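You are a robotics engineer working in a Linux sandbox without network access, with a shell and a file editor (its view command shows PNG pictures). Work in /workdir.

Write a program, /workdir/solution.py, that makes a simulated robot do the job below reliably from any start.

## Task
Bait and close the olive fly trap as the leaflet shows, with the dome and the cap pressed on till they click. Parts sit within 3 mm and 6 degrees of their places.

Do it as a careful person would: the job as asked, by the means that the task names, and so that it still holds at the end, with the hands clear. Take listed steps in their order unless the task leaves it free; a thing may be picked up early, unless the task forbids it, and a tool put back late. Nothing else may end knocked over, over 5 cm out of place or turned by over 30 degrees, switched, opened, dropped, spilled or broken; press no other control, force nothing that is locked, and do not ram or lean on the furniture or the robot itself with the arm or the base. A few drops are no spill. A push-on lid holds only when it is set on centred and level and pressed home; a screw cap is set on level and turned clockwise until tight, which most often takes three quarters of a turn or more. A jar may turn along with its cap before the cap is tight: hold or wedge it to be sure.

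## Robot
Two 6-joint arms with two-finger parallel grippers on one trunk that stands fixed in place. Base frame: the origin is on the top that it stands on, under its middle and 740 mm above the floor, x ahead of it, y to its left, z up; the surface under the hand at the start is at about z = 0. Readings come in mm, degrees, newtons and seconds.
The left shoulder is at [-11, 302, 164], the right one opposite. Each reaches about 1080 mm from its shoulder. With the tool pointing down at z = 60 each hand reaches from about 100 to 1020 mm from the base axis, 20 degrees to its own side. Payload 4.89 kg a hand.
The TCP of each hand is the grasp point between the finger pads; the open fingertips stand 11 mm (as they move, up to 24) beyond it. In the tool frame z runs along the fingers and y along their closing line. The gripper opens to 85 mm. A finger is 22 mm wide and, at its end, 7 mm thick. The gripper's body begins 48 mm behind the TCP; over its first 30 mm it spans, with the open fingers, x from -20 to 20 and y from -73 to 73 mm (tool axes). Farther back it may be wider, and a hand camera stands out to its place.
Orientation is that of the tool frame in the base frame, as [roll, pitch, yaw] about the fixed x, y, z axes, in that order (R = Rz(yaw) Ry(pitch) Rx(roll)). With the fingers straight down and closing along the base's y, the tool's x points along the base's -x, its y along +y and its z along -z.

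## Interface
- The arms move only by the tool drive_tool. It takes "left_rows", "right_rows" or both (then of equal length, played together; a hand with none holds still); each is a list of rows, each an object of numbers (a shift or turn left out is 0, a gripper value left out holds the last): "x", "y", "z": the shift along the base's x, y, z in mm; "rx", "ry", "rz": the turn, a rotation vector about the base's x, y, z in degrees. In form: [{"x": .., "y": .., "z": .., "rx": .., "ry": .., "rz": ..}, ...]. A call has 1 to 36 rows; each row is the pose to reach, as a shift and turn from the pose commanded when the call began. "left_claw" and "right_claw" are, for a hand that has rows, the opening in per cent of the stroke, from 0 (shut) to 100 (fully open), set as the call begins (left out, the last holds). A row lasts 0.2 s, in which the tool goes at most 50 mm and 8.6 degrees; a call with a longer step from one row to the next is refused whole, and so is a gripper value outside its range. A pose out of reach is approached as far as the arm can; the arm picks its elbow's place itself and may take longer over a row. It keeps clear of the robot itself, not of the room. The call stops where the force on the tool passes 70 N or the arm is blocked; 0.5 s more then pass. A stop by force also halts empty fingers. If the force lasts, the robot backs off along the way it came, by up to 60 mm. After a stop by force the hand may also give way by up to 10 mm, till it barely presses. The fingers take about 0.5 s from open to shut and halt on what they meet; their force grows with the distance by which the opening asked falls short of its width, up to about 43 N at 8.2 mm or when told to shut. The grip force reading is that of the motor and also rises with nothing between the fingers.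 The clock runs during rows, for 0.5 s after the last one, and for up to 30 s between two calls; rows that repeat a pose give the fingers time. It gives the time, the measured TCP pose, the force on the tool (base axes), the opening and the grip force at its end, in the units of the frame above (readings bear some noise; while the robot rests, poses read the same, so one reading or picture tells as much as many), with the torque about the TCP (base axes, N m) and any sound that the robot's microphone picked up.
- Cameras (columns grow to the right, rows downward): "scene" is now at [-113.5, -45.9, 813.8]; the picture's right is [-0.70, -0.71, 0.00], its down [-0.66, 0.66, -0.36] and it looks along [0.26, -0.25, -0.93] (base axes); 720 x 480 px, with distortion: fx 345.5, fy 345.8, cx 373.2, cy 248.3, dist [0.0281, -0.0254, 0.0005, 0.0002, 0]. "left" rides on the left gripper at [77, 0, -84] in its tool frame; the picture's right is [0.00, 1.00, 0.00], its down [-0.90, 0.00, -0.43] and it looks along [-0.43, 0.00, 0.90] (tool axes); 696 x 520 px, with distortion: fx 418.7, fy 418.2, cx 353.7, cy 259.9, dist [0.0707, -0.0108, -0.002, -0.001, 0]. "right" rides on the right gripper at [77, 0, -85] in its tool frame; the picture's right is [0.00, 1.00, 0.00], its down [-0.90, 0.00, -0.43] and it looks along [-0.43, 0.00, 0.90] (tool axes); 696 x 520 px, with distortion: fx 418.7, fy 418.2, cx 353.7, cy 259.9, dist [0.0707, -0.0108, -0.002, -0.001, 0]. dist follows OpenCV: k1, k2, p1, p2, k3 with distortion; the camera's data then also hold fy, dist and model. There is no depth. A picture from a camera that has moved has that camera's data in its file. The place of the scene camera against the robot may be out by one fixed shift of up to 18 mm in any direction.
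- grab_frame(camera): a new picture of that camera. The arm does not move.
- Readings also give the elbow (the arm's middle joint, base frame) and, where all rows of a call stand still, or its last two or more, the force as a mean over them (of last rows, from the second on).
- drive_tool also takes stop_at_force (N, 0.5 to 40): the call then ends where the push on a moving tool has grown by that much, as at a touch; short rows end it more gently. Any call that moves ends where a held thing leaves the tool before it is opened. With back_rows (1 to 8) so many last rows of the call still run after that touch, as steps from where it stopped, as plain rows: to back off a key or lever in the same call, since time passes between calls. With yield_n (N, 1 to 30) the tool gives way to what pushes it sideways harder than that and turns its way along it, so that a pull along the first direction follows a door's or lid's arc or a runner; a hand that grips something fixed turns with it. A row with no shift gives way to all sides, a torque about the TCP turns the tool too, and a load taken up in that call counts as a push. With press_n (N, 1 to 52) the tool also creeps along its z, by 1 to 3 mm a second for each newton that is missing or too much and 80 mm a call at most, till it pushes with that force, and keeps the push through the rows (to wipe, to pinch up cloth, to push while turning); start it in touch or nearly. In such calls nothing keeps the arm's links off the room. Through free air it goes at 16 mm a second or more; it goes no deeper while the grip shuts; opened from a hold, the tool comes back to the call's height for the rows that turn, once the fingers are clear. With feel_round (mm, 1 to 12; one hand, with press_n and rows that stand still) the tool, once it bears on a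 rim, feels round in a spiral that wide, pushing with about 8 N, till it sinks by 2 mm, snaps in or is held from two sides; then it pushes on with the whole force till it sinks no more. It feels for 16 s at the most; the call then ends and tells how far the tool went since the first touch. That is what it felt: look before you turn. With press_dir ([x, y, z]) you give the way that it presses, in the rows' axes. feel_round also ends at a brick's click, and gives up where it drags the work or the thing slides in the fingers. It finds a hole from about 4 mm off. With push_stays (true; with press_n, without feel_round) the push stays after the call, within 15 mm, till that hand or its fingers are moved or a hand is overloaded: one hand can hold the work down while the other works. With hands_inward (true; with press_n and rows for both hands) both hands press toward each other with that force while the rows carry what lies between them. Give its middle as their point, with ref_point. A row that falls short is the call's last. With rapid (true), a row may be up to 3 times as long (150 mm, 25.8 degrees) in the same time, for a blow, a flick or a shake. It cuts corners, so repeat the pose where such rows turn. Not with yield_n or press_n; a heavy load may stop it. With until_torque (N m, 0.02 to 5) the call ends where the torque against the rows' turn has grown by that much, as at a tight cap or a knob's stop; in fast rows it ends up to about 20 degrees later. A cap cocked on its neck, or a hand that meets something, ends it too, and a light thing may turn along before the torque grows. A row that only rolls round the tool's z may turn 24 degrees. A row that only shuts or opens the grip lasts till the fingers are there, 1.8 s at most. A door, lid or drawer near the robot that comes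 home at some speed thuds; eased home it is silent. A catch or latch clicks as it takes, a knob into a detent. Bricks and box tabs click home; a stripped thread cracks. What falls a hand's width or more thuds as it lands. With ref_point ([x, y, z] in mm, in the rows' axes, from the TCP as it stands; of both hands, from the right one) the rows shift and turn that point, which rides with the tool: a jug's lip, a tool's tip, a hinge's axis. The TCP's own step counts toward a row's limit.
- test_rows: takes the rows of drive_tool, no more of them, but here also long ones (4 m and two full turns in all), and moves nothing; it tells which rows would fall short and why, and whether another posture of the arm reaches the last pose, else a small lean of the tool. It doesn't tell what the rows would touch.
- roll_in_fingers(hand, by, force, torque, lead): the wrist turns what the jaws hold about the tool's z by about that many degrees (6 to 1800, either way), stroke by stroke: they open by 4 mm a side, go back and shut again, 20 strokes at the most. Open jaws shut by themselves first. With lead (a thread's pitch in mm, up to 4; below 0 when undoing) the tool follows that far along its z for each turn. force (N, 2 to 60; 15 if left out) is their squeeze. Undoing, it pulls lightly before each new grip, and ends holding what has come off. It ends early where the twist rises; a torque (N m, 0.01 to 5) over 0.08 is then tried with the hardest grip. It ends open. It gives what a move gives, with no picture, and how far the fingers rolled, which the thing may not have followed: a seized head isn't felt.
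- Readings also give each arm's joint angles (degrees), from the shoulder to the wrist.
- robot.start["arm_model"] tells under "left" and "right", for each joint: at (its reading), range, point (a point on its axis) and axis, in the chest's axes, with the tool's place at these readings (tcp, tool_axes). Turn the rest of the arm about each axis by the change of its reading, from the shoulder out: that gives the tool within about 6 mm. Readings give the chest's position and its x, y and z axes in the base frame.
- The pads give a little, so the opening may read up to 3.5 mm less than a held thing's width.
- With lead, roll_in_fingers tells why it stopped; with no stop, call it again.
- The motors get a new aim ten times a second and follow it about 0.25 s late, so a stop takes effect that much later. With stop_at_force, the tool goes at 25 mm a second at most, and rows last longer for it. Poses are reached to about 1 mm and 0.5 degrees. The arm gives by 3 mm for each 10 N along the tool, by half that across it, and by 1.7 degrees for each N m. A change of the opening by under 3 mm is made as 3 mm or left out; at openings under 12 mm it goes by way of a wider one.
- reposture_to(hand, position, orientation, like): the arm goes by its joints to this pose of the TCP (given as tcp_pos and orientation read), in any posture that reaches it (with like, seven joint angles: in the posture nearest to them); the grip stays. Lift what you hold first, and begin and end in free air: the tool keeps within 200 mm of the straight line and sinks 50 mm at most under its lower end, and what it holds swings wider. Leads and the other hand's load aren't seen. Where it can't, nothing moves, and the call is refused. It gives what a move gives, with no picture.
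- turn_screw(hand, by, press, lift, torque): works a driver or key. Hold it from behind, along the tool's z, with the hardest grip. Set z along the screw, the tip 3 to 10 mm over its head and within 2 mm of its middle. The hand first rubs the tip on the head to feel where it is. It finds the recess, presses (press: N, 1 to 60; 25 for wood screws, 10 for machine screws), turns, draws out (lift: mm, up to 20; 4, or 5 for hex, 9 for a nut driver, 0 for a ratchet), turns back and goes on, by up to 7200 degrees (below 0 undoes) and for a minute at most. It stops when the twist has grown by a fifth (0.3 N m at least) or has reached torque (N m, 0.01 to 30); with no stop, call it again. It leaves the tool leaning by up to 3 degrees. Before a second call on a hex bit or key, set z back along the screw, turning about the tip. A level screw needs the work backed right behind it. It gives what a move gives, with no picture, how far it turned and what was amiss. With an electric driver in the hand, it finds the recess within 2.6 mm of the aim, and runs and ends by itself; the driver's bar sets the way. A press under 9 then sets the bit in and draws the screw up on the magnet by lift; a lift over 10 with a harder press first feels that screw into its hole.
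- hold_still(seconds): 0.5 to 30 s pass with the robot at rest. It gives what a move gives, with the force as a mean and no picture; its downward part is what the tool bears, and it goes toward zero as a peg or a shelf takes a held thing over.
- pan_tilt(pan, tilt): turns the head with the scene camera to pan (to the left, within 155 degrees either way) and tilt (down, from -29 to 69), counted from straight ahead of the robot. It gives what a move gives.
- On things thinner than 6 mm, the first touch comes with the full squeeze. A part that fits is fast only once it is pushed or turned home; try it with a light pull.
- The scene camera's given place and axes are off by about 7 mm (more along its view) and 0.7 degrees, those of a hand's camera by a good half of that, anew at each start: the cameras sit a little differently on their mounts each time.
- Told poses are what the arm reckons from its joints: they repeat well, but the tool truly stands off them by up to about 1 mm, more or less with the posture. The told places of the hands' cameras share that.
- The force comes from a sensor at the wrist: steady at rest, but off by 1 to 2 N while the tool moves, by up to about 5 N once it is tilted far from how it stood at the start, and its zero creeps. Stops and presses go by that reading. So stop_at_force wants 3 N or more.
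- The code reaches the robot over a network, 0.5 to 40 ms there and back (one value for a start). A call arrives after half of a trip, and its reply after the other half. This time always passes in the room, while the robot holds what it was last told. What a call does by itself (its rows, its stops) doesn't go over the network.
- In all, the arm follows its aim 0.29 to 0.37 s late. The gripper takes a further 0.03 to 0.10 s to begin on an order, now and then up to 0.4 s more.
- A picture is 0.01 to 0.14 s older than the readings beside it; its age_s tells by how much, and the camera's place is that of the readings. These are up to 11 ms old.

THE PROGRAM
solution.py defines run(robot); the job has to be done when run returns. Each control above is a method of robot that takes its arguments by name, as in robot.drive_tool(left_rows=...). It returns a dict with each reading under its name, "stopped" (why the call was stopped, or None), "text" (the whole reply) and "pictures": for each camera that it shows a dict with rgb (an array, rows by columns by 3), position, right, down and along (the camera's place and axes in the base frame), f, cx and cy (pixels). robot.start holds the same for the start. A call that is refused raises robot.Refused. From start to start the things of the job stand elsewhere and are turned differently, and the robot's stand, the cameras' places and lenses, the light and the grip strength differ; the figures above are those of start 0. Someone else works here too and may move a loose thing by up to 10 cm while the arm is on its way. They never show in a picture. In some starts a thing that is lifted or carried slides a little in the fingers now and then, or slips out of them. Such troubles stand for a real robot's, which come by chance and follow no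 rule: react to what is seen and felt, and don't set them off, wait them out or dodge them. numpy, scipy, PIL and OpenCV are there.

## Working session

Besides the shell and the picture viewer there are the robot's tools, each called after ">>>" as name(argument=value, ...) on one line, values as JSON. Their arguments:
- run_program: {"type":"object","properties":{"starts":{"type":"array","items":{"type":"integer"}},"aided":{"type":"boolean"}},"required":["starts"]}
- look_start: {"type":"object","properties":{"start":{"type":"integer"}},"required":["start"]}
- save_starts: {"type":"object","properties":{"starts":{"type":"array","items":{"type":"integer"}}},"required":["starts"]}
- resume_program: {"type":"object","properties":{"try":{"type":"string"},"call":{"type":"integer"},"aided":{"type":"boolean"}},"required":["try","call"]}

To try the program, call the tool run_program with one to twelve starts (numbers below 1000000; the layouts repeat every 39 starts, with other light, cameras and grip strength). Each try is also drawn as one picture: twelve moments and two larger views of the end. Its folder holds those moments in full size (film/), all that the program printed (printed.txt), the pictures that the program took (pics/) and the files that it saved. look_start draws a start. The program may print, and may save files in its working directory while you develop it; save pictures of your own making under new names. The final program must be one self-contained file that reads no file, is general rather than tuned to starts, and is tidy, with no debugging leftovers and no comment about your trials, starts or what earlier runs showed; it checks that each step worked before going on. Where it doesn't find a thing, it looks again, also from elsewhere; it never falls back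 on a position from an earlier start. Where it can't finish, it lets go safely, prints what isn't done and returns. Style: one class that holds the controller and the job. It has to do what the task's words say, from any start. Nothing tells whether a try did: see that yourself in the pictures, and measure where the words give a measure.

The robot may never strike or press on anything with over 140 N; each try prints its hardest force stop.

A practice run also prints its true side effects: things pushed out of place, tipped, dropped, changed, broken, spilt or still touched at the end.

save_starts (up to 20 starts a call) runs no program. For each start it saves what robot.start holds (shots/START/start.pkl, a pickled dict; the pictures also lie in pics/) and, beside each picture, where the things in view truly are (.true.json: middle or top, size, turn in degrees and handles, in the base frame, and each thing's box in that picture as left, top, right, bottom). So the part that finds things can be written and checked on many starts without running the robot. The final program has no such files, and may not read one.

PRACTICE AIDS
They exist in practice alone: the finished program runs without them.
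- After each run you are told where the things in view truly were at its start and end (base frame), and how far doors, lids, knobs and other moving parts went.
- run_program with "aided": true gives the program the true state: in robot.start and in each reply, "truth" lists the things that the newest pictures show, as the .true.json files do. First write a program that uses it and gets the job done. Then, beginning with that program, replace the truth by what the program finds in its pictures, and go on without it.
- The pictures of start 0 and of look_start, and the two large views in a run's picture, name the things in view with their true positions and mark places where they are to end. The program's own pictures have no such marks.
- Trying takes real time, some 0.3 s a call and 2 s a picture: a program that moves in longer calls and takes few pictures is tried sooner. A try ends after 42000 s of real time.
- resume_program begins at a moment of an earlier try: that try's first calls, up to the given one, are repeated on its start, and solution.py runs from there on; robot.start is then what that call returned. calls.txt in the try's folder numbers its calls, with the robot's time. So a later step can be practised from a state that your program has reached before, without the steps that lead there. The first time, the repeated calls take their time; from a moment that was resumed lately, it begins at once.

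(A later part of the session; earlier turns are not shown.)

```bash
cd /workdir/dev; cat p1_move.py
```

```text
class TrapJob:
    """Finds the parts, plans the arms' ways and builds the trap, with one hand at work at a time."""

    def __init__(self, robot):
        self.robot = robot
        self.reading = robot.start
        self.aims = {hand: tool_pose(*self.measured(hand)) for hand in SHOULDERS}
        self.hand = 'right'
        self.mounts = {camera: np.zeros(6) for camera in ('left', 'right', 'scene')}
        self.wood = dict.fromkeys(self.mounts, (0.24, 0.41))
        self.calibrated = set()
        self.overview = None
        self.leaflet = None
        self.loose = []
        self.bowl = None
        self.cups = np.array([0.0, 120.0, 240.0])
        self.filled = []
        self.done = []
        self.upset = set()
        self.barred = []
        self.bumps = []
        self.held = None
        self.unloaded = 0
        self.clicked = False

    # ------------------------------------------------------------------ room

    @staticmethod
    def heading(hand, poses):
        """Bearing of the arm's plane, and the wrist's place."""
        wrist = poses[..., :3] - 242 * tool_axes(poses)[..., 2]
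        offset = np.degrees(np.arcsin(134 / np.maximum(apart(wrist, SHOULDERS[hand]), 134)))
        return direction(wrist - SHOULDERS[hand]) - OFFSET_SIDE[hand] * offset, wrist

    def swing(self, hand):
        """The headings between which an arm can swing before its shoulder's housing meets a tall part."""
        headings = np.r_[self.heading(hand, self.aims[hand])[0], np.arange(-168, 169, 2)]
        centres = SHOULDERS[hand] + OFFSET_SIDE[hand] * bearing(headings + 90)[:, None] * np.array(HOUSING)[:, None]
        gaps = self.from_things(np.insert(centres, 3, HOUSING_RADIUS, 2), self.loose + self.trap())
        blocked = headings[gaps < min(0, gaps[0] - 1)]
        return max(blocked[blocked < headings[0]], default=-168), min(blocked[blocked > headings[0]], default=168)

    def arm_balls(self, hand, poses):
        """Balls that cover an arm at each pose, and how far the pose lies within its reach."""
        shoulder = SHOULDERS[hand]
        heading, wrist = self.heading(hand, poses)
        ahead, aside = bearing(heading), OFFSET_SIDE[hand] * bearing(heading + 90)
        knuckle = wrist - 100 * unit(np.cross(tool_axes(poses)[..., 2], bearing(heading + 90)))
        end = knuckle - 134 * aside
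        length = np.linalg.norm(end - shoulder, axis=1)
        rise = (np.arctan2(end[:, 2] - shoulder[2], ((end - shoulder) * ahead).sum(1))
                + np.arccos(np.clip((425 ** 2 - 392 ** 2 + length ** 2) / (2 * 425 * length), -1, 1)))[:, None]
        elbow = shoulder + 425 * (ahead * np.cos(rise) + UP * np.sin(rise))
        balls = [(shoulder + aside * out, HOUSING_RADIUS) for out in HOUSING]
        balls += [(shoulder + 138 * aside + (elbow - shoulder) * t, 56) for t in np.linspace(0.2, 1, 6)]
        balls += [(elbow + (end - elbow) * t, 48) for t in np.linspace(0, 0.85, 6)]
        balls += [(centre, 56) for centre in (end, knuckle, wrist)]
        low, high = self.swing(hand)
        reach = np.min([806 - length, np.linalg.norm(end - shoulder - 20 * UP, axis=1) - 148,
                        3 * (173 - abs(wrap(poses[:, 5] - heading))), 3 * (heading - low), 3 * (high - heading)], 0)
        return np.stack([np.c_[centre, np.full(len(poses), r)] for centre, r in balls], 1), reach

    @staticmethod
    def hand_balls(poses, opening, grip=None):
        """Balls that cover a hand, its camera and what it holds at each pose."""
        y, z = opening / 2, fingertip(opening)
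        finger = [(x, y + out, z - back, r) for x in (-5, 5) for out, back, r in ((4, 5, 6), (7, 20, 9))]
        finger += [(0, y + 12, z - 40, 17), (0, 35 + 0.4 * y, -62, 22)]
        balls = np.r_[finger, np.multiply(finger, [1, -1, 1, 1]),
                      [(0, 0, -88, 40), (0, 0, -140, 42), (0, 0, -190, 42), (45, 0, -120, 25), (77, 0, -100, 26)]]
        if grip:
            skin = surface(grip, 30 if grip.kind == 'dome' else 60)
            balls = np.r_[balls, np.c_[skin, np.zeros(len(skin))]]
        centres = poses[:, None, :3] + np.einsum('nij,mj->nmi', tool_axes(poses), balls[:, :3])
        return np.concatenate([centres, np.broadcast_to(balls[:, 3:], (len(poses), len(balls), 1))], 2)

    @staticmethod
    def between(some, others):
        """Least gap, for each pose, between two sets of balls."""
        a, b = some[..., :, None, :], others[..., None, :, :]
        return (np.sqrt(sum((a[..., i] - b[..., i]) ** 2 for i in range(3))) - a[..., 3] - b[..., 3]).min((-1, -2))

    def whole_arm(self, hand, poses):
        return np.concatenate([self.arm_balls(hand, poses)[0], self.hand_balls(poses, 85)], 1)

    def from_things(self, balls, things):
        """Least gap, for each pose, to some parts, the leaflet and the row of things beside it."""
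        points = balls[..., :3]
        gaps = [np.full(points.shape[:-1], 200.0)] + [distance_from(thing, points) for thing in things]
        if self.leaflet:
            back, left, up = np.moveaxis((points - self.leaflet.foot) @ turn(UP, self.leaflet.yaw), -1, 0)
            gaps.append(np.max([0.5 * up - 0.866 * back, abs(left) - 215, up - 270], 0))
            row = np.max([-30 - back, left + 250, up - 115], 0)
            gaps.append(np.maximum(row, balls[..., 3] + 8 + np.maximum(row, -70) / 10))
        return (np.min(gaps, 0) - balls[..., 3]).min(-1)

    def room(self, hand, poses, opening, grip=None, things=None, alone=False):
        """For each pose, the hand's gap to the things, and the margin that the robot leaves it."""
        things = self.loose + self.trap() if things is None else things
        arm, reach = self.arm_balls(hand, poses)
        tool = self.hand_balls(poses, opening, grip)
        margins = [reach, self.between(tool, arm[:, :8]), self.from_things(arm[:, 2:], self.loose + self.trap()),
                   self.between(np.concatenate([tool, arm[:, 8:]], 1), FIXED_BALLS),
                   4 * np.where(tool[..., 3] > 0, tool[..., 2] - tool[..., 3], 99).min(1)]
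        margins += [np.linalg.norm(poses[:, :3] - bump, axis=1) - 25 for bump in self.bumps]
        if not alone:
            idle = self.whole_arm(OTHER[hand], self.aims[OTHER[hand]][None])
            margins.append(self.between(np.concatenate([tool, arm], 1), idle))
        return self.from_things(tool, things), np.min(margins, 0)

    def merit(self, hand, poses, opening, target=None, rise=80):
        """How well a hand can go straight down to each pose at a target, with the other arm away; below zero it cannot."""
        spared = [target] + self.trap() * bool(target and self.on_trap(target))
        things = [thing for thing in self.loose + self.trap() if not any(
            other and other.kind == thing.kind and apart(other.foot, thing.foot) < 1 for other in spared)]
        column = np.concatenate([poses + RAISED * rise * share for share in (0, 0.3, 0.6, 1)])
        gap, margin = (v.reshape(4, -1).min(0) for v in self.room(hand, column, opening, things=things, alone=True))
        facing = np.cos(np.radians(poses[:, 5] - self.leaflet.yaw))
        worth = np.minimum(gap, 20) + 0.4 * np.minimum(margin, 30) + 2 * (1 + facing)
        return np.where((gap > 0) & (margin > 0), worth, np.minimum(gap, margin) - 1)

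    def ranked(self, poses, opening, target=None, rise=80):
        """The poses that the working hand can go down to, the best and nearest first."""
        merit = self.merit(self.hand, poses, opening, target, rise)
        turns = abs(self.unwound(poses)[:, 5] - self.unwound(self.aims[self.hand])[5])
        return poses[[i for i in np.argsort(0.03 * turns - merit) if merit[i] > 0]]

    def over(self, place, heights):
        """Poses with the fingers straight down over a place, at the first of some heights that the hand can get to."""
        for height in heights:
            poses = self.ranked(np.array([[*place[:2], height, 0, 0, yaw] for yaw in YAWS]), 85, rise=0)
            if len(poses):
                break
        return poses

    def unwound(self, poses):
        """The poses with their yaws counted the way that the working wrist can turn."""
        poses, heading = np.array(poses, float), self.heading(self.hand, poses)[0]
        poses[..., 5] = heading + wrap(poses[..., 5] - heading)
        return poses

    def line(self, start, goal, step=40, curved=False):
        """Poses one row apart, on a straight line or on a curve round the shoulder."""
        start, goal = self.unwound(start), self.unwound(goal)
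        shoulder = SHOULDERS[self.hand]
        (near, far), (first, last) = (f(np.array([start[:3], goal[:3]]) - shoulder) for f in (
            lambda v: apart(v, 0 * v), direction))
        length = np.linalg.norm(np.r_[goal[:3] - start[:3], curved * max(near, far) * np.radians(last - first)])
        count = int(max(length / step, np.linalg.norm(goal[3:] - start[3:]) / 7.5)) + 1
        share = np.arange(1, count + 1)[:, None] / count
        poses = start + (goal - start) * share
        if curved:
            poses[:, :2] = (shoulder + (near + (far - near) * share) * bearing(first + (last - first) * share[:, 0]))[:, :2]
        return poses

    def route(self, goal, opening, alone=False):
        """Poses that lead to a clear height, across, and on to a goal; None if there is no way."""
        start = self.aims[self.hand]
        far = apart(start, goal) > 40 or np.linalg.norm(goal[3:5] - start[3:5]) > 10
        under = -self.hand_balls(np.array([goal]) * (1 - RAISED), opening, self.held)[0, :, 2].min()
        lowest = max(min(start[2], goal[2]), far * (under + (60 if self.held else 110)))
        heights = np.arange(lowest, max(lowest, 480) + 1, 25)
        spans = [(max(h, start[2]), max(h, goal[2])) for h in heights] + [(h, h) for h in heights]
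        spans += [pair for h in heights[1:8] for pair in ((lowest, h), (h, lowest))]
        for span, curved in product(dict.fromkeys(spans), (False, True)):
            first, last = (pose + RAISED * (height - pose[2]) for pose, height in zip((start, goal), span))
            up, across, down = self.line(start, first), self.line(first, last, 15, curved), self.line(last, goal)
            gap, margin = self.room(self.hand, np.r_[[start], up, across, down], opening, self.held, alone=alone)
            if gap[len(up):-len(down)].min() > (18 if far else 4) and margin.min() > min(margin[0] - 1, 0):
                return np.r_[up, self.line(first, last, curved=curved), down]
        return None

    # ------------------------------------------------------------------ moving

    def measured(self, hand):
        """Place and axes of a tool as last read."""
        return (np.array(self.reading[hand + '_tcp_pos'], float),
                Rotation.from_euler('xyz', self.reading[hand + '_orientation'], degrees=True).as_matrix())

    def read(self, name):
        return self.reading[f'{self.hand}_{name}']

    def rows(self, poses):
        """Poses as shifts and turns from the working hand's present aim."""
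        aim = self.unwound(self.aims[self.hand])
        turns = Rotation.from_matrix(tool_axes(poses) @ tool_axes(aim).T).as_rotvec(degrees=True)
        long_way = abs(self.unwound(poses)[:, 5] - aim[5] - turns[:, 2]) > 180
        turns[long_way] -= 360 * unit(turns[long_way])
        rows = np.c_[poses[:, :3] - aim[:3], turns].tolist()
        return {self.hand + '_rows': [dict(zip(('x', 'y', 'z', 'rx', 'ry', 'rz'), row)) for row in rows]}

    def in_reach(self, poses):
        sparse = poses[np.unique(np.linspace(0, len(poses) - 1, 30).round().astype(int))]
        return 'fall short' not in self.robot.test_rows(**self.rows(sparse))['text']

    def drive(self, poses, opening=None, loaded=False, **options):
        """Run the working hand through poses; tells whether it got to the last one."""
        if opening is not None:
            options[self.hand + '_claw'] = float(np.clip(opening / 0.85, 0, 100))
        for i in range(0, len(poses), 20):
            aim = poses[i:i + 20][-1]
            self.reading = self.robot.drive_tool(**self.rows(poses[i:i + 20]), **options)
            self.clicked |= 'snap' in str(self.reading.get('heard'))
            pose = tool_pose(*self.measured(self.hand))
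            miss = self.unwound(pose) - self.unwound(aim)
            arrived = not self.reading['stopped'] and (loaded or np.linalg.norm(miss[:3]) < 5)
            self.aims[self.hand] = aim + miss * 0.4 * (not loaded) if arrived else pose
            if self.held and (self.read('opening') < self.held.width - 9 or 'left the tool' in str(self.reading['stopped'])):
                kind, self.held = self.held.kind, None
                self.upset.add(kind)
                raise Setback(f'the {kind} slipped out of the fingers')
            if not arrived:
                return False
        return True

    def follow(self, poses, opening=None):
        """Go along poses and settle at the last; where the arm is held up, back off and keep away from there."""
        way = np.r_[[self.aims[self.hand]], poses]
        if not self.drive(np.r_[poses, [poses[-1]] * 2], opening):
            here = self.aims[self.hand]
            before = way[max(np.linalg.norm(self.unwound(way) - self.unwound(here), axis=1).argmin() - 2, 0)]
            self.bumps.append(here[:3])
            self.drive(self.line(here, before, 15))
            raise Setback('the arm was held up on its way')

    def move(self, goal, step=40):
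        self.follow(self.line(self.aims[self.hand], goal, step))

    def rise(self, height):
        self.move(self.aims[self.hand] + RAISED * height, 20)

    def set_fingers(self, opening):
        self.drive(np.array([self.aims[self.hand]] * 4), opening, loaded=True)

    def go(self, goal, opening=None, depth=0):
        """Go to a pose if there is a clear way and the hand can sink some more there; tells whether it did."""
        way = self.route(goal, max(self.read('opening'), opening or 0))
        if way is None or not self.in_reach(np.r_[way, self.line(goal, goal - RAISED * depth)]):
            return False
        self.follow(way, opening)
        return True

    def travel(self, goals, opening=None, depth=0):
        """Go to the first of some goals that can be got to, if need be after moving the idle arm."""
        for goal in goals[:8]:
            if self.go(goal, opening, depth):
                return goal
        for goal in goals[:4]:
            way = self.route(goal, max(self.read('opening'), opening or 0), alone=True)
            if way is not None:
                self.make_room(np.r_[[goal], way[:len(way) // 2:-3]])
                if self.go(goal, opening, depth):
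                    return goal
        self.bumps = []
        raise NoWay('there is no clear way for the arm')

    def rests(self, hand):
        return np.array([[*(SHOULDERS[hand] + reach * bearing(angle))[:2], height, 0, 0, angle - 17 * OFFSET_SIDE[hand]]
                         for angle, reach, height in RESTS[hand]])

    @contextmanager
    def other_hand(self):
        """Let the idle hand be the working one for a while."""
        self.hand, held, self.held = OTHER[self.hand], self.held, None
        try:
            yield
        finally:
            self.hand, self.held = OTHER[self.hand], held

    def make_room(self, poses):
        """Rest the idle arm clear of the poses that the work needs; the working arm stands back for that if need be."""
        idle = OTHER[self.hand]
        work = self.whole_arm(self.hand, np.concatenate([poses + RAISED * h for h in (0, 80, 160)])).reshape(-1, 4)
        rests = self.rests(idle)
        far = np.linalg.norm(rests[:, :3] - self.aims[idle][:3], axis=1)
        gaps = np.minimum(self.between(self.whole_arm(idle, rests), work), 70)
        for i in np.argsort(0.01 * far - gaps):
            with self.other_hand():
                if far[i] < 5 or self.go(rests[i]):
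                    return
                hindered = self.route(rests[i], 85, alone=True) is not None
            if hindered and any(map(self.go, self.rests(self.hand))):
                with self.other_hand():
                    if self.go(rests[i]):
                        return
```

```bash
cd /workdir/dev; cat p2_see.py
```

```text
    # ------------------------------------------------------------------ seeing

    def make_view(self, camera, picture):
        """A picture with its camera, its colour masks and the pixels free of the fingers."""
        left, _, right = np.linalg.svd(np.column_stack([picture[k] for k in ('right', 'down', 'along')]))
        rgb = cv2.GaussianBlur(np.asarray(picture['rgb'], np.float32), (0, 0), 0.7)
        view = SimpleNamespace(
            camera=camera, place=np.array(picture['position'], float), axes=left @ right,
            focus=np.array([picture['f'], picture['fy']]), dist=picture['dist'],
            centre=np.array([picture['cx'], picture['cy']]), tone=np.sqrt(rgb + 6))
        r, g, b = np.log(rgb + 6).transpose(2, 0, 1)
        warm, gold = r - g, g - b
        wood = (warm > 0.12) & (warm < 0.5) & (gold > 0.25) & (gold < 0.9) & (g > 4.2)
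        if wood.mean() > 0.1:
            self.wood[camera] = np.median(warm[wood]), np.median(gold[wood])
        warm, gold = warm - self.wood[camera][0], gold - self.wood[camera][1]
        view.masks = {
            'wood': (warm + gold > -0.25) & (warm > -0.13) & (warm < 0.4) & (gold < 0.6),
            'white': (warm + gold < -0.35) & (warm > -0.42) & (warm < 0) & (g > 4.0),
            'green': warm < -0.55,
            'red': (warm > 0.5) & (warm - gold > 0.55),
            'print': gold - warm > 0.17}
        solid = ((gold > 0.6) & (warm > -0.4) & (warm < 0.45)).astype(np.uint8)
        for outline in cv2.findContours(solid, cv2.RETR_EXTERNAL, cv2.CHAIN_APPROX_SIMPLE)[0]:
            cv2.fillConvexPoly(solid, cv2.convexHull(outline), 1)
        view.masks['yellow'] = solid > 0
        view.free = np.ones(g.shape, np.uint8)
        if camera != 'scene':
            place, axes = self.measured(camera)
            opening = self.reading[camera + '_opening']
            y, z = opening / 2, fingertip(opening)
            corners = np.array([(x, *corner) for x in (-12, 12) for corner in (
                (y - 1, z + 1), (y + 9, z + 1), (y + 20, z - 14), (75, -40), (y - 1, -40))])
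            for side in (1, -1):
                pixels = self.project(view, place + (corners * [1, side, 1]) @ axes.T)
                cv2.fillConvexPoly(view.free, cv2.convexHull(pixels.astype(np.int32)), 0)
        view.open = view.free.copy()
        if self.held and camera == self.hand:
            cv2.fillConvexPoly(view.open, self.silhouette(view, self.in_hand()).astype(np.int32), 0)
        return view

    def look(self, camera=None):
        camera = camera or self.hand
        return self.make_view(camera, self.robot.grab_frame(camera=camera)['pictures'][camera])

    def eye(self, view, mount=None):
        """Place and axes of a view's camera, with the error of its mount taken out."""
        mount = self.mounts[view.camera] if mount is None else mount
        if view.camera == 'scene':
            return view.place + mount[:3], view.axes
        return view.place + view.axes @ mount[:3], view.axes @ turn(mount[3:], 1)

    def project(self, view, points, mount=None):
        place, axes = self.eye(view, mount)
        local = (points - place) @ axes
        flat = np.clip(local[..., :2] / np.maximum(local[..., 2:], 1), -2, 2)
        x, y = flat[..., 0], flat[..., 1]
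        k1, k2, p1, p2, k3 = view.dist
        rr = np.minimum(x * x + y * y, 2)
        gain = 1 + rr * (k1 + rr * (k2 + rr * k3))
        return view.centre + view.focus * np.stack(
            [x * gain + 2 * p1 * x * y + p2 * (rr + 2 * x * x),
             y * gain + 2 * p2 * x * y + p1 * (rr + 2 * y * y)], -1)

    @staticmethod
    def sample(image, pixels):
        """Values of an image at pixels given as rows by columns by 2; zero outside it."""
        return cv2.remap(image.astype(np.float32), pixels.astype(np.float32), None, cv2.INTER_LINEAR)

    def silhouette(self, view, part):
        """Convex outline of a part in a view."""
        return cv2.convexHull(self.project(view, surface(part, 15)).astype(np.float32))[:, 0]

    def overlap(self, view, part):
        """How a part's outline covers the pixels of its colour; None if it is mostly unseen."""
        outline = self.silhouette(view, part)
        area = cv2.contourArea(outline)
        band = int(np.clip(np.sqrt(area) / 6, 2, 20) + 0.5)
        low = np.maximum(outline.min(0).astype(int) - band - 1, 0)
        high = np.maximum(outline.max(0).astype(int) + band + 2, 0)
        window = np.s_[low[1]:high[1], low[0]:high[0]]
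        free = view.open[window] > 0
        if area < 10 or free.sum() < area / 2:
            return None
        shape = cv2.fillConvexPoly(np.zeros(free.shape, np.uint8), ((outline - low) * 16).astype(np.int32), 1, shift=4)
        grown = cv2.distanceTransform(1 - shape, cv2.DIST_L2, 3) <= band
        inside, around = free & (shape > 0), free & grown & (shape == 0)
        colour, wood, bowl = (view.masks[name][window] for name in (COLOURS[part.kind], 'wood', 'yellow'))
        if inside.sum() < area / 2 or not around.any():
            return None
        core = cv2.distanceTransform(shape, cv2.DIST_L2, 3) > band
        blob = (colour & grown | core) & free
        drift = np.argwhere(blob).mean(0) - np.argwhere(inside).mean(0) if blob.any() else np.zeros(2)
        return SimpleNamespace(
            score=colour[inside].mean() - colour[around].mean(), drift=drift[::-1],
            bare=wood[inside].mean(), ground=(wood | bowl & ~colour)[around].mean())

    def centre_on(self, view, part):
        """Slide a part level until its outline covers its colour; gives it with its overlap."""
        for _ in range(10):
            cover = self.overlap(view, part)
            if cover is None or np.linalg.norm(cover.drift) < 0.25:
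                break
            pixels = self.project(view, middle(part) + np.array([[0, 0, 0], [1, 0, 0], [0, 1, 0]]))
            step = np.linalg.lstsq((pixels[1:] - pixels[0]).T, cover.drift, rcond=None)[0]
            part = part_at(part.kind, part.foot + np.r_[step, 0], part.axis)
        part.cover = cover
        return part

    def likeliest(self, view, parts):
        """Those of some guesses that a view shows, each centred on its colour, best first."""
        found = [self.centre_on(view, part) for part in parts]
        return sorted((p for p in found if p.cover), key=lambda p: 0.04 * (p.axis[2] < 0.99) - p.cover.score)

    def spot(self, view, kind, floor=0):
        """All the parts of one kind that a view shows resting at a height, best first."""
        radius, height = extent(kind)
        cell = max(2.5, radius / 10)
        x, y = np.meshgrid(np.arange(-250, 850, cell), np.arange(-800, 750, cell))
        grid = np.stack([x, y, np.full(x.shape, floor + height * 0.45)], -1)
        plan = self.sample(view.masks[COLOURS[kind]] * view.open, self.project(view, grid))
        spread = radius / cell
        blobs = cv2.GaussianBlur(plan, (0, 0), spread * 0.6) - cv2.GaussianBlur(plan, (0, 0), spread * 1.5)
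        peaks = (blobs > 0.2) & (blobs == cv2.dilate(blobs, np.ones((9, 9))))
        found = self.likeliest(view, [resting(kind, np.r_[at[:2], floor]) for at in grid[peaks][np.argsort(-blobs[peaks])][:25]])
        if kind in self.upset and floor < 10:
            found = [self.likeliest(view, ways_to_rest(kind, np.r_[middle(p)[:2], floor]) + [p])[0]
                     for p in found if p.cover.ground > 0.25]
        return [p for p in found if p.cover.score > 0.55 and p.cover.ground > 0.4]

    def spot_leaflet(self, view):
        """Middle of the leaflet's front edge, the way it leans back, and how well that fits."""
        printed = [(-150, 195), (-49, 193), (52, 180), (153, 180), (-150, 48), (-49, 46), (52, 55), (153, 45)]
        blank = [(s, t) for s in (-200, -100, 0, 103, 203) for t in (15, 100, 165)]
        marks = {'print': [(t / 2, -s, t * 0.866) for s, t in printed],
                 'white': [(t / 2, -s, t * 0.866) for s, t in blank],
                 'wood': [(-20, s, 0) for s in range(-200, 201, 50)]}
        soft = {name: cv2.GaussianBlur(view.masks[name].astype(np.float32), (0, 0), 2.5) for name in marks}

        def best(xs, ys, yaws):
            feet = np.stack(np.meshgrid(xs, ys, [0]), -1).reshape(-1, 1, 3)
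            scores = np.array([sum(
                self.sample(soft[name], self.project(view, feet + points @ turn(UP, yaw).T)).mean(1)
                for name, points in marks.items()) for yaw in yaws])
            i, j = np.unravel_index(scores.argmax(), scores.shape)
            return feet[j, 0], yaws[i], scores[i, j] / 3

        foot, yaw, _ = best(np.arange(200, 750, 16), np.arange(-500, 500, 16), np.arange(-60, 80, 5))
        steps = np.arange(-15, 16, 3)
        foot, yaw, score = best(foot[0] + steps, foot[1] + steps, yaw + steps / 3)
        return SimpleNamespace(foot=foot.astype(float), yaw=yaw, score=score)

    @staticmethod
    def edges(part, eye):
        """Points and directions, in the part's own frame, of the edges that an eye can see."""
        section = np.array(SECTIONS[part.kind], float)
        run = np.roll(section, -1, 0) - section
        normal = unit(run[:, ::-1] * [1, -1])
        eye = (eye - part.foot) @ upright_to(part.axis)
        away, toward = np.hypot(*eye[:2]) + 1e-6, direction(eye)
        lean = normal[:, 1] * (eye[2] - section[:, 1]) - normal[:, 0] * section[:, 0]
        points, ways = [], []
        for i, (r, z) in enumerate(section):
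            angles = np.arange(0, 360, 4 if r > 30 else 7.5)
            before, after = (normal[j, 0] * away * np.cos(np.radians(angles)) + lean[j] > 0 for j in (i - 1, i))
            sharp = normal[i] @ normal[i - 1] < 0.5
            convex = run[i - 1, 0] * run[i, 1] > run[i - 1, 1] * run[i, 0]
            angles = toward + angles[((before != after) | (before & sharp)) & convex & (r > 0)]
            points.append(r * bearing(angles) + z * UP)
            ways.append(bearing(angles + 90))
            length = np.linalg.norm(run[i])
            if length > 3 and r > 0 and abs(lean[i]) < abs(normal[i, 0]) * away:
                along = section[i] + np.arange(1, length - 0.9, 2)[:, None] * run[i] / length
                for side in (1, -1):
                    out = bearing(toward + side * np.degrees(np.arccos(-lean[i] / normal[i, 0] / away)))
                    points.append(along[:, :1] * out + along[:, 1:] * UP)
                    ways.append(np.tile((run[i, 0] * out + run[i, 1] * UP) / length, (len(along), 1)))
        points, ways = np.concatenate(points), np.concatenate(ways)
        seen = ~TrapJob.hidden(part.kind, points, eye)
        return points[seen], ways[seen]

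    @staticmethod
    def hidden(kind, points, eye):
        """Which points a part hides from an eye, all in the part's own frame."""
        solid = cv2.fillPoly(np.zeros((420, 300), np.uint8), [np.int32(np.array(SECTIONS[kind]) * 4) + [0, 8]], 1)
        ways = unit(eye - points)
        first = np.maximum(((extent(kind)[1] / 2 * UP - points) * ways).sum(1) - 75, 2)
        rays = points[:, None] + ways[:, None] * (first[:, None] + np.arange(0, 150, 1.5))[..., None]
        cells = np.stack([np.hypot(rays[..., 0], rays[..., 1]), rays[..., 2] + 2], -1) * 4
        return TrapJob.sample(cv2.erode(solid, np.ones((3, 3))), cells).max(1) > 0.5

    def trace(self, view, part, reach, others=()):
        """Pair the part's edge points with the picture's edges, up to some mm away."""
        eye = self.eye(view)[0]
        local, ways = self.edges(part, eye)
        axes = part.squeeze @ upright_to(part.axis)
        points = part.foot + local @ axes.T
        pixels = self.project(view, points)
        normals = unit(self.project(view, points + 0.1 * ways @ axes.T) - pixels)[:, ::-1] * [1, -1]
        reach = max(reach * view.focus[0] / np.linalg.norm(middle(part) - eye), 1.5)
        steps = np.arange(-reach - 1.5, reach + 1.6, 0.5)
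        lines = pixels[:, None] + normals[:, None] * steps[:, None]
        tone = sum(self.sample(view.tone, lines + k * normals[:, None, ::-1] * [1, -1]) for k in (-1, 0, 1)) / 3
        change = tone[:, 4:] - tone[:, :-4]
        slope = np.linalg.norm(change - 0.6 * change.mean(2, keepdims=True), axis=2)
        steps, inner = steps[3:-3], slope[:, 1:-1]
        crest = (inner >= slope[:, :-2]) & (inner > slope[:, 2:])
        worth = crest * np.minimum(inner, 1.5) * np.exp(-(steps / reach) ** 2)
        rows, k = np.arange(len(points)), worth.argmax(1)
        a, b, c = slope[rows, k], slope[rows, k + 1], slope[rows, k + 2]
        shift = steps[k] + 0.25 * (c - a) / np.maximum(2 * b - a - c, 1e-6)
        usable = self.sample(view.free, lines[:, [0, -1]]).min(1) > 0.99
        for other in others:
            frame = upright_to(other.axis)
            usable &= ~self.hidden(other.kind, (points - other.foot) @ frame, (eye - other.foot) @ frame)
        weight = np.clip(b / 0.8, 0, 1) * (worth[rows, k] > 0.08)
        return SimpleNamespace(
            local=local[usable], normals=normals[usable], weight=weight[usable],
            pixels=(pixels + normals * np.clip(shift, -reach, reach)[:, None])[usable])

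    def refine(self, views, part, slack, reaches=(4, 2, 1), others=(), frame=np.eye(3),
               mount_slack=(0,) * 6):
        """Fit a part's edges to views of one camera, and that camera's mount where it has slack.

        The slack says how far the part may be off: along the frame's x, y, z and tipped about
        its x and y.
        The fitted part carries the share of its edges that the pictures bear out.
        """
        camera, pivot = views[0].camera, middle(part)
        slack = np.r_[slack, mount_slack]
        free, start = slack > 0, self.mounts[camera]

        def unpack(values):
            change = np.zeros(11)
            change[free] = values * slack[free]
            tip = turn(frame[:, :2] @ change[3:5], 1)
            foot = pivot + frame @ change[:3] + tip @ (part.foot - pivot)
            return part_at(part.kind, foot, tip @ part.axis, part.squeeze), start + change[5:]

        def misses(values):
            moved, mount = unpack(values)
            axes = part.squeeze @ upright_to(moved.axis)
            return np.concatenate([
                ((self.project(view, moved.foot + t.local @ axes.T, mount) - t.pixels) * t.normals).sum(1)
                for view, t in zip(views, traces)])

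        values, fitted = np.zeros(free.sum()), part
        for reach in reaches:
            traces = [self.trace(view, fitted, reach, others) for view in views]
            weight = np.concatenate([t.weight for t in traces])
            for scale in (2 * reach, reach, reach):
                trust = weight / np.sqrt(1 + (misses(values) / scale) ** 2) / (1 + reach)
                values = least_squares(lambda v: np.r_[misses(v) * trust, v], values, method='lm').x
            fitted, self.mounts[camera] = unpack(values)
        fitted.borne_out = np.sum((abs(misses(values)) < 1.2) & (weight > 0.2))
        fitted.support = fitted.borne_out / max(len(weight), 20)
        return fitted

    def cup_angle(self, view, bowl):
        """Bearing of one of the bowl's three cups, by their bright rims or the tablets in them."""
        angles = np.arange(0, 360, 2)
        centres = (bowl.foot + CUP_RING * bearing(angles))[:, None]
        ring = bearing(np.arange(0, 360, 20))
        eye = self.eye(view)[0] - bowl.foot
        light = np.log(view.tone[..., 0])
        white = view.masks['white']

        def read(image, radius, height):
            return self.sample(image, self.project(view, centres + radius * ring + height * UP))

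        rims = (centres + 12.3 * ring + 12 * UP - bowl.foot).reshape(-1, 3)
        seen = ~self.hidden('bowl', rims, eye).reshape(len(angles), -1) & (read(view.free & ~white, 12.3, 12) > 0.99)
        rise = read(light, 12.3, 12) - (read(light, 8, 8) + read(light, 16, 12)) / 2
        evidence = (np.clip(rise, -0.12, 0.12) * seen).mean(1) + 0.1 * read(white & view.free, 7, 26).mean(1)
        angle = angles[evidence.reshape(3, -1).sum(0).argmax()]
        sure, turns = [1e-3], [0]
        for about in angle + np.array([0, 120, 240]):
            if read(white & view.free, 7, 26)[about // 2].mean() < 0.3:
                cup = self.refine([view], part_at('cup', self.cup_place(bowl, about)), (0.3, 3, 0, 0, 0),
                                  (1.5, 1, 0.7), [bowl], turn(UP, about))
                sure.append(cup.borne_out * (cup.support > 0.45))
                turns.append(wrap(direction(cup.foot - bowl.foot) - about))
        return angle + np.average(turns, weights=sure)

    @staticmethod
    def cup_place(bowl, angle):
        return bowl.foot + CUP_RING * bearing(angle) + 4 * UP

    def loop_angle(self, view, cap):
        """Bearing of the plane of the cap's hanging loop."""
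        angles, around = np.arange(0, 180, 2), np.radians(np.arange(-30, 211, 10))[:, None]
        axes = upright_to(cap.axis)
        level = (bearing(angles) @ axes.T)[:, None]
        out = level * np.cos(around) + cap.axis * np.sin(around)
        core = cap.foot + LOOP_HEIGHT * cap.axis + LOOP_RADIUS * out
        side = unit(np.cross(cap.axis * np.cos(around) - level * np.sin(around), core - self.eye(view)[0]))
        score = 0
        for sign in (1, -1):
            inner, outer = (self.sample(view.tone, self.project(view, core + sign * (LOOP_WIRE + r) * side))
                            for r in (-0.4, 0.4))
            score = score + np.minimum(np.linalg.norm(outer - inner, axis=2), 1.5).mean(1)
        return angles[(score + np.roll(score, 1) + np.roll(score, -1)).argmax()]
```

```bash
cd /workdir/dev; sed -n 1,300p p3_job.py
```

```text
    # ------------------------------------------------------------------ keeping track

    def trap(self):
        """The bowl and what has been stacked on it."""
        kinds = ['bowl'] + [kind for kind in self.done if kind != 'tablet'] if self.bowl else []
        return [part_at(kind, self.bowl.foot + SEATS[kind][0] * UP) for kind in kinds]

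    def landmark(self):
        """The part that the trap is found by."""
        return self.trap()[:2][-1]

    def on_trap(self, part):
        return self.bowl and apart(middle(part), self.bowl.foot) < 66

    def seats(self, kind):
        """The places that a part of a kind may still go to."""
        if kind == 'tablet':
            return [self.cup_place(self.bowl, cup) for cup in np.delete(self.cups, self.filled)]
        return [self.bowl.foot + SEATS[kind][0] * UP]

    def in_hand(self):
        """The held part in the base frame. The cap is thin, and narrows between the fingers."""
        place, axes = self.measured(self.hand)
        give = max(1 - self.read('opening') / self.held.width, 0) * (self.held.kind == 'cap')
        return part_at(self.held.kind, place + axes @ self.held.foot, axes @ self.held.axis,
                       np.eye(3) - give * np.outer(axes[:, 1], axes[:, 1]))

    def lacking(self, kind):
        """How many parts of a kind are not accounted for."""
        return STEPS.count(kind) - self.done.count(kind) - sum(p.kind == kind for p in self.loose + [self.held] if p)

    def doubt(self, view, part):
        """How far a view may misplace a part."""
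        return 2 + 0.025 * np.linalg.norm(part.foot - view.place)

    def sightings(self, view, kind, floor=0):
        """The parts of a kind that a view shows on the work top, clear of the robot and the leaflet."""
        found = []
        for part in self.spot(view, kind, floor):
            behind = self.leaflet and (part.foot - self.leaflet.foot) @ bearing(self.leaflet.yaw) > 20
            on_robot = self.between(np.r_[part.foot, extent(kind)[0]][None], FIXED_BALLS) < -25
            if part.foot[0] > -130 and not behind and not on_robot:
                part.doubt = self.doubt(view, part) / part.cover.score / part.cover.ground
                found.append(part)
        return found

    def take_stock(self, view):
        """Bring what is known of the trap and the loose parts up to date with a view."""
        mark = self.landmark() if self.bowl else part_at('bowl', 0 * UP)
        for seen in self.sightings(view, mark.kind, mark.foot[2])[:1]:
            shift = apart(seen.foot, mark.foot)
            if not self.bowl or seen.doubt < self.bowl.doubt or seen.doubt < shift < 150:
                self.bowl = part_at('bowl', seen.foot * [1, 1, 0])
                self.bowl.doubt = seen.doubt
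        known = []
        for part in self.loose:
            cover = self.overlap(view, part)
            if not cover or cover.bare < 0.3 + self.doubt(view, part) / extent(part.kind)[0] / 2:
                part.doubt += 1
                known.append(part)

        def sure(part):
            return (any(part.kind == other.kind and apart(middle(part), middle(other)) < 25 for other in known)
                    or part.cover.score * part.cover.ground > 0.6)

        def distinct(part, other):
            small, large = sorted(extent(p.kind)[0] for p in (part, other))
            return apart(middle(part), middle(other)) > large + (small + 8) * (other.kind == part.kind)

        seen = [part for kind in sorted(set(STEPS[len(self.done):])) for part in self.sightings(view, kind)]
        self.loose = []
        for part in sorted(known + seen, key=lambda p: (not sure(p), p.doubt)):
            if (sure(part) or self.lacking(part.kind) > 0) and all(distinct(part, p) for p in self.loose + self.trap()[:1]):
                self.loose.append(part)

    def forget(self, part):
        self.loose = [other for other in self.loose if other is not part]

    def near(self, part):
        """The other parts that may hide some of a part."""
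        parts = self.loose + self.trap() + ([self.in_hand()] if self.held else [])
        return [other for other in parts if apart(other.foot, part.foot) < 150
                and (other.kind != part.kind or np.linalg.norm(middle(other) - middle(part)) > 18)]

    def fit_resting(self, view, part):
        """Fit a part that stands or lies on something level."""
        if abs(part.axis[2]) > 0.999:
            return self.refine([view], part, (5, 5, 0, 0, 0), others=self.near(part))
        side = unit(np.cross(UP, part.axis))
        frame = np.column_stack([UP, side, np.cross(UP, side)])
        slack = (0.1, 5, 5, 15, 0) if part.kind in ('tablet', 'lure') else (0.5, 5, 5, 15, 2)
        return self.refine([view], part, slack, (4, 3, 2, 1), self.near(part), frame)

    def fit_on_trap(self, view, kind):
        """Fit a part that sits in or near its seat, perhaps high or askew."""
        def fit_from(part):
            return self.refine([view], part, (2, 2, 2, 3, 3), (3, 2, 1), self.near(part))

        fit = max((fit_from(part_at(kind, seat)) for seat in self.seats(kind)), key=lambda f: f.support)
        if fit.support < 0.6 and kind != 'tablet':
            guesses = [resting(kind, self.seats(kind)[0] + lift * UP, tilt, azimuth) for lift in (0, 8)
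                       for tilt in (0, 10, 20) for azimuth in range(0, 360, 45 if tilt else 360)]
            fit = max([fit] + [fit_from(part) for part in self.likeliest(view, guesses)], key=lambda f: f.support)
        return fit

    def find_again(self, view, part):
        """The part nearest to where one was, placed exactly from a hand's view."""
        if self.on_trap(part):
            fit = self.refine([view], part, (3, 3, 1, 3, 3), others=self.near(part))
        else:
            self.take_stock(view)
            near = [other for other in self.loose if other.kind == part.kind and apart(other.foot, part.foot) < 150]
            if not near:
                raise Setback(f'the {part.kind} is no longer there')
            part = min(near, key=lambda other: apart(middle(other), middle(part)))
            fit = self.fit_resting(view, part)
            if fit.support < (0.85 if part.kind in self.upset else 0.6):
                guesses = self.likeliest(view, ways_to_rest(part.kind, middle(part) * [1, 1, 0]))
                fit = max([fit] + [self.fit_resting(view, guess) for guess in guesses], key=lambda f: f.support)
        if fit.support < 0.55:
            self.forget(part)
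            raise Setback(f'the {part.kind} does not look as it should')
        part.foot, part.axis, part.doubt = fit.foot, fit.axis, 1
        return part

    def find_trap(self, view):
        """Place the trap and its cups exactly from a hand's view; tells whether it was where it was thought to be."""
        mark = self.landmark()
        fit = self.fit_resting(view, mark)
        if fit.support < 0.7:
            fit = max([fit] + [self.refine([view], seen, (5, 5, 0, 0, 0), (8, 4, 2, 1), self.near(mark))
                               for seen in self.spot(view, mark.kind, mark.foot[2])[:1]], key=lambda f: f.support)
        if fit.support < 0.55:
            raise Setback('the trap is not to be seen where it was')
        self.bowl.foot, self.bowl.doubt = fit.foot * [1, 1, 0], 1
        if mark.kind == 'bowl':
            self.cups = self.cups + wrap(3 * (self.cup_angle(view, self.bowl) - self.cups[0])) / 3
        return apart(fit.foot, mark.foot) < 5

    def fit_held(self, view):
        """Measure how the part sits in the fingers, where it may have slid; tells whether that worked."""
        place, axes = self.measured(self.hand)
        part = self.in_hand()
        pad = place + axes[:, 2] * (fingertip(self.held.width) - 5)

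        def fit_from(across, along, tipped):
            tip = turn(axes[:, 1], tipped)
            foot = pad + tip @ (part.foot - pad) + axes @ [across, 0, along]
            return self.refine([view], part_at(part.kind, foot, tip @ part.axis, part.squeeze),
                               (2, 1, 1, 0.5, 3), (3, 2, 1), frame=axes)

        fit = fit_from(0, 0, 0)
        if fit.support < 0.7:
            fit = max((fit_from(*slide) for slide in product((-5, 0, 5), (-8, -4, 0, 4, 8), (-10, 0, 10))),
                      key=lambda f: f.support - 0.01 * np.linalg.norm(f.foot - part.foot))
        if fit.support > 0.5:
            self.held.foot, self.held.axis = (fit.foot - place) @ axes, fit.axis @ axes
        return fit.support > 0.5

    # ------------------------------------------------------------------ looking round

    def look_over(self, pan=0, tilt=62):
        """Take stock with the head's camera, and see where the leaflet stands."""
        self.robot.pan_tilt(pan=pan, tilt=tilt)
        view = self.look('scene')
        if pan == 0:
            leaflet = self.spot_leaflet(view)
            if not self.leaflet or leaflet.score > self.leaflet.score - 0.08 * bool(self.calibrated):
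                self.leaflet = leaflet
                self.overview = self.overview if self.calibrated else view
        self.take_stock(view)

    def survey(self, kinds):
        """Rest both arms and look round, from more and more places, until the trap and some kinds are found."""
        def found():
            return self.bowl and all(self.lacking(kind) <= 0 for kind in kinds)

        hand, self.hand = self.hand, 'left'
        self.make_room(self.rests('left')[:1])
        for self.hand, count in (('left', 1), ('right', 5)):
            for rest in self.rests(self.hand)[:count]:
                if (self.hand == 'left' or not found()) and self.go(rest):
                    self.look_over()
                    self.take_stock(self.look())
        self.hand = hand
        for pan in (-45, 40):
            if not found():
                self.look_over(pan, 69)

    def search(self, kind):
        """Look for a missing part: on the trap if it may have fallen, and then all round."""
        if kind in self.upset and self.hand in self.calibrated:
            with suppress(NoWay):
                self.search_trap(kind)
        if not self.bowl or self.lacking(kind) > 0:
            self.survey([kind])
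            self.upset.add(kind)
        if not self.bowl or self.lacking(kind) > 0:
            raise Setback(f"the {kind if self.bowl else 'bowl'} is not in sight")

    def search_trap(self, kind):
        """Count a part that has fallen into its seat, and take back one that has fallen beside it."""
        self.travel(self.over(self.bowl.foot, SEATS[kind][0] + extent(kind)[1] + np.array([100, 75, 50])))
        view = self.look()
        if kind != 'dome':
            self.find_trap(view)
        fit = self.fit_on_trap(view, kind)
        if fit.support > 0.55 and self.is_home(fit) and kind not in SNAPS:
            self.count(fit)
        elif kind == 'tablet':
            self.clear_bowl(view)
        elif fit.support > 0.55 and self.on_trap(fit):
            self.pick(fit, grip_on(kind))

    def calibrate(self, part):
        """Work out how the working hand's camera sits, from views of the trap from several sides.

        Where the hand cannot get over the trap, the part that it is to take serves instead.
        """
        top = max(piece.foot[2] + extent(piece.kind)[1] for piece in self.trap())
        by_trap = len(self.over(self.bowl.foot, [top + 40])) > 8
        top = top if by_trap else surface(part, 30)[:, 2].max() + 20
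        self.travel(self.over((self.bowl if by_trap else part).foot, top + np.array([140, 100, 60])), 85)
        views = [self.look()]
        self.take_stock(views[0])
        mark = self.landmark() if by_trap else part
        for _ in range(3):
            poses = self.over(mark.foot, top + np.array([40, 70, 100]))
            used = [direction(view.axes[:, 2]) for view in views[1:]] or [self.aims[self.hand][5] + 90]
            spread = np.minimum(abs(wrap(poses[:, 5:] - used)).min(1), 90)
            self.travel(poses[np.argsort(-spread.round(-1), kind='stable')], 85)
            views.append(self.look())
        fit = mark
        for _ in range(2):
            fit = self.refine(views, fit, (10, 10, 0, 0, 0), (12, 8, 4, 2, 1), self.near(mark),
                              mount_slack=(4, 4, 4, 0.4, 0.4, 0.4))
        if fit.support < 0.65:
            self.mounts[self.hand] = np.zeros(6)
            raise Setback(f'the views of the {mark.kind} do not agree')
        if by_trap:
            self.bowl.foot = fit.foot * [1, 1, 0]
            self.find_trap(views[-1])
        if not self.calibrated:
            error = fit.foot - self.centre_on(self.overview, fit).foot
            if np.linalg.norm(error) < 35:
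                self.mounts['scene'][:3] += error
                self.leaflet.foot += error
        self.calibrated.add(self.hand)

    # ------------------------------------------------------------------ choosing

    def seat_poses(self, hand, grip):
        """The tool poses at which a gripped part is home."""
        places = self.seats(grip.kind)
        if grip.kind != 'tablet':
            yaws = YAWS + self.cups[0] + 90 - grip.loop
            return standing(grip, places[0], yaws[::4] if grip.kind == 'cap' else yaws)
        cups = direction(places - self.bowl.foot)
        headings = self.heading(hand, standing(grip, places, cups))[0]
        return standing(grip, places, headings + np.clip(wrap(cups - headings), -171, 171))

    def ease(self, hand, grip, poses, target=None):
        """Merit of the best of some poses for a hand, with the other one away, and that pose."""
        if target and any(way == (hand, grip.lean) and apart(place, target.foot) < 25 for way, place in self.barred):
            return -1, poses[0]
        merit = self.merit(hand, poses, grip.width + 16, target)
        return merit.max(), poses[merit.argmax()]

    def ease_of_taking(self, hand, part, lean=0):
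        grip = grip_on(part.kind, lean)
        return self.ease(hand, grip, taking(grip, part), part)

    def hemmed_in(self, hand):
        """Whether the closed trap will stand in the way of an arm's shoulder."""
        return apart(self.bowl.foot, SHOULDERS[hand]) < 260

    def choose(self, kind):
        """The hand to seat a part of a kind with, the part, and the poses for taking and seating it.

        There are no poses if the part has to be stood up or brought to that hand first.
        """
        grip, options = grip_on(kind), []
        for hand, part in product(SHOULDERS, (part for part in self.loose if part.kind == kind)):
            seating, home = self.ease(hand, grip, self.seat_poses(hand, grip), self.bowl)
            getting, pose = self.ease_of_taking(hand, part)
            direct = getting > 0 and tilt_of(part) < 1
            worth = min(seating, getting) + 12 * (hand == self.hand) if direct else seating - 100
            worth -= 150 * (kind != 'tablet' and self.hemmed_in(hand))
            if seating > 0:
                options.append((worth, hand, part, np.array([pose, home]) if direct else None))
        if not options:
            raise Setback(f'no hand reaches the place of the {kind}')
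        return max(options, key=lambda option: option[0])[1:]

    def free_place(self, hand, grip, taker, near):
        """A place on bare wood where a hand can set a part down and the taker can get at it; None if there is none."""
        grid = np.stack(np.meshgrid(np.arange(130, 520, 30.0), np.arange(-330, 340, 30), [0]), -1).reshape(-1, 3)
        balls = np.c_[grid + 20 * UP, np.full(len(grid), extent(grip.kind)[0])][:, None]
        space = np.minimum(self.from_things(balls, self.loose + self.trap()), self.between(balls, FIXED_BALLS))
        options = []
```

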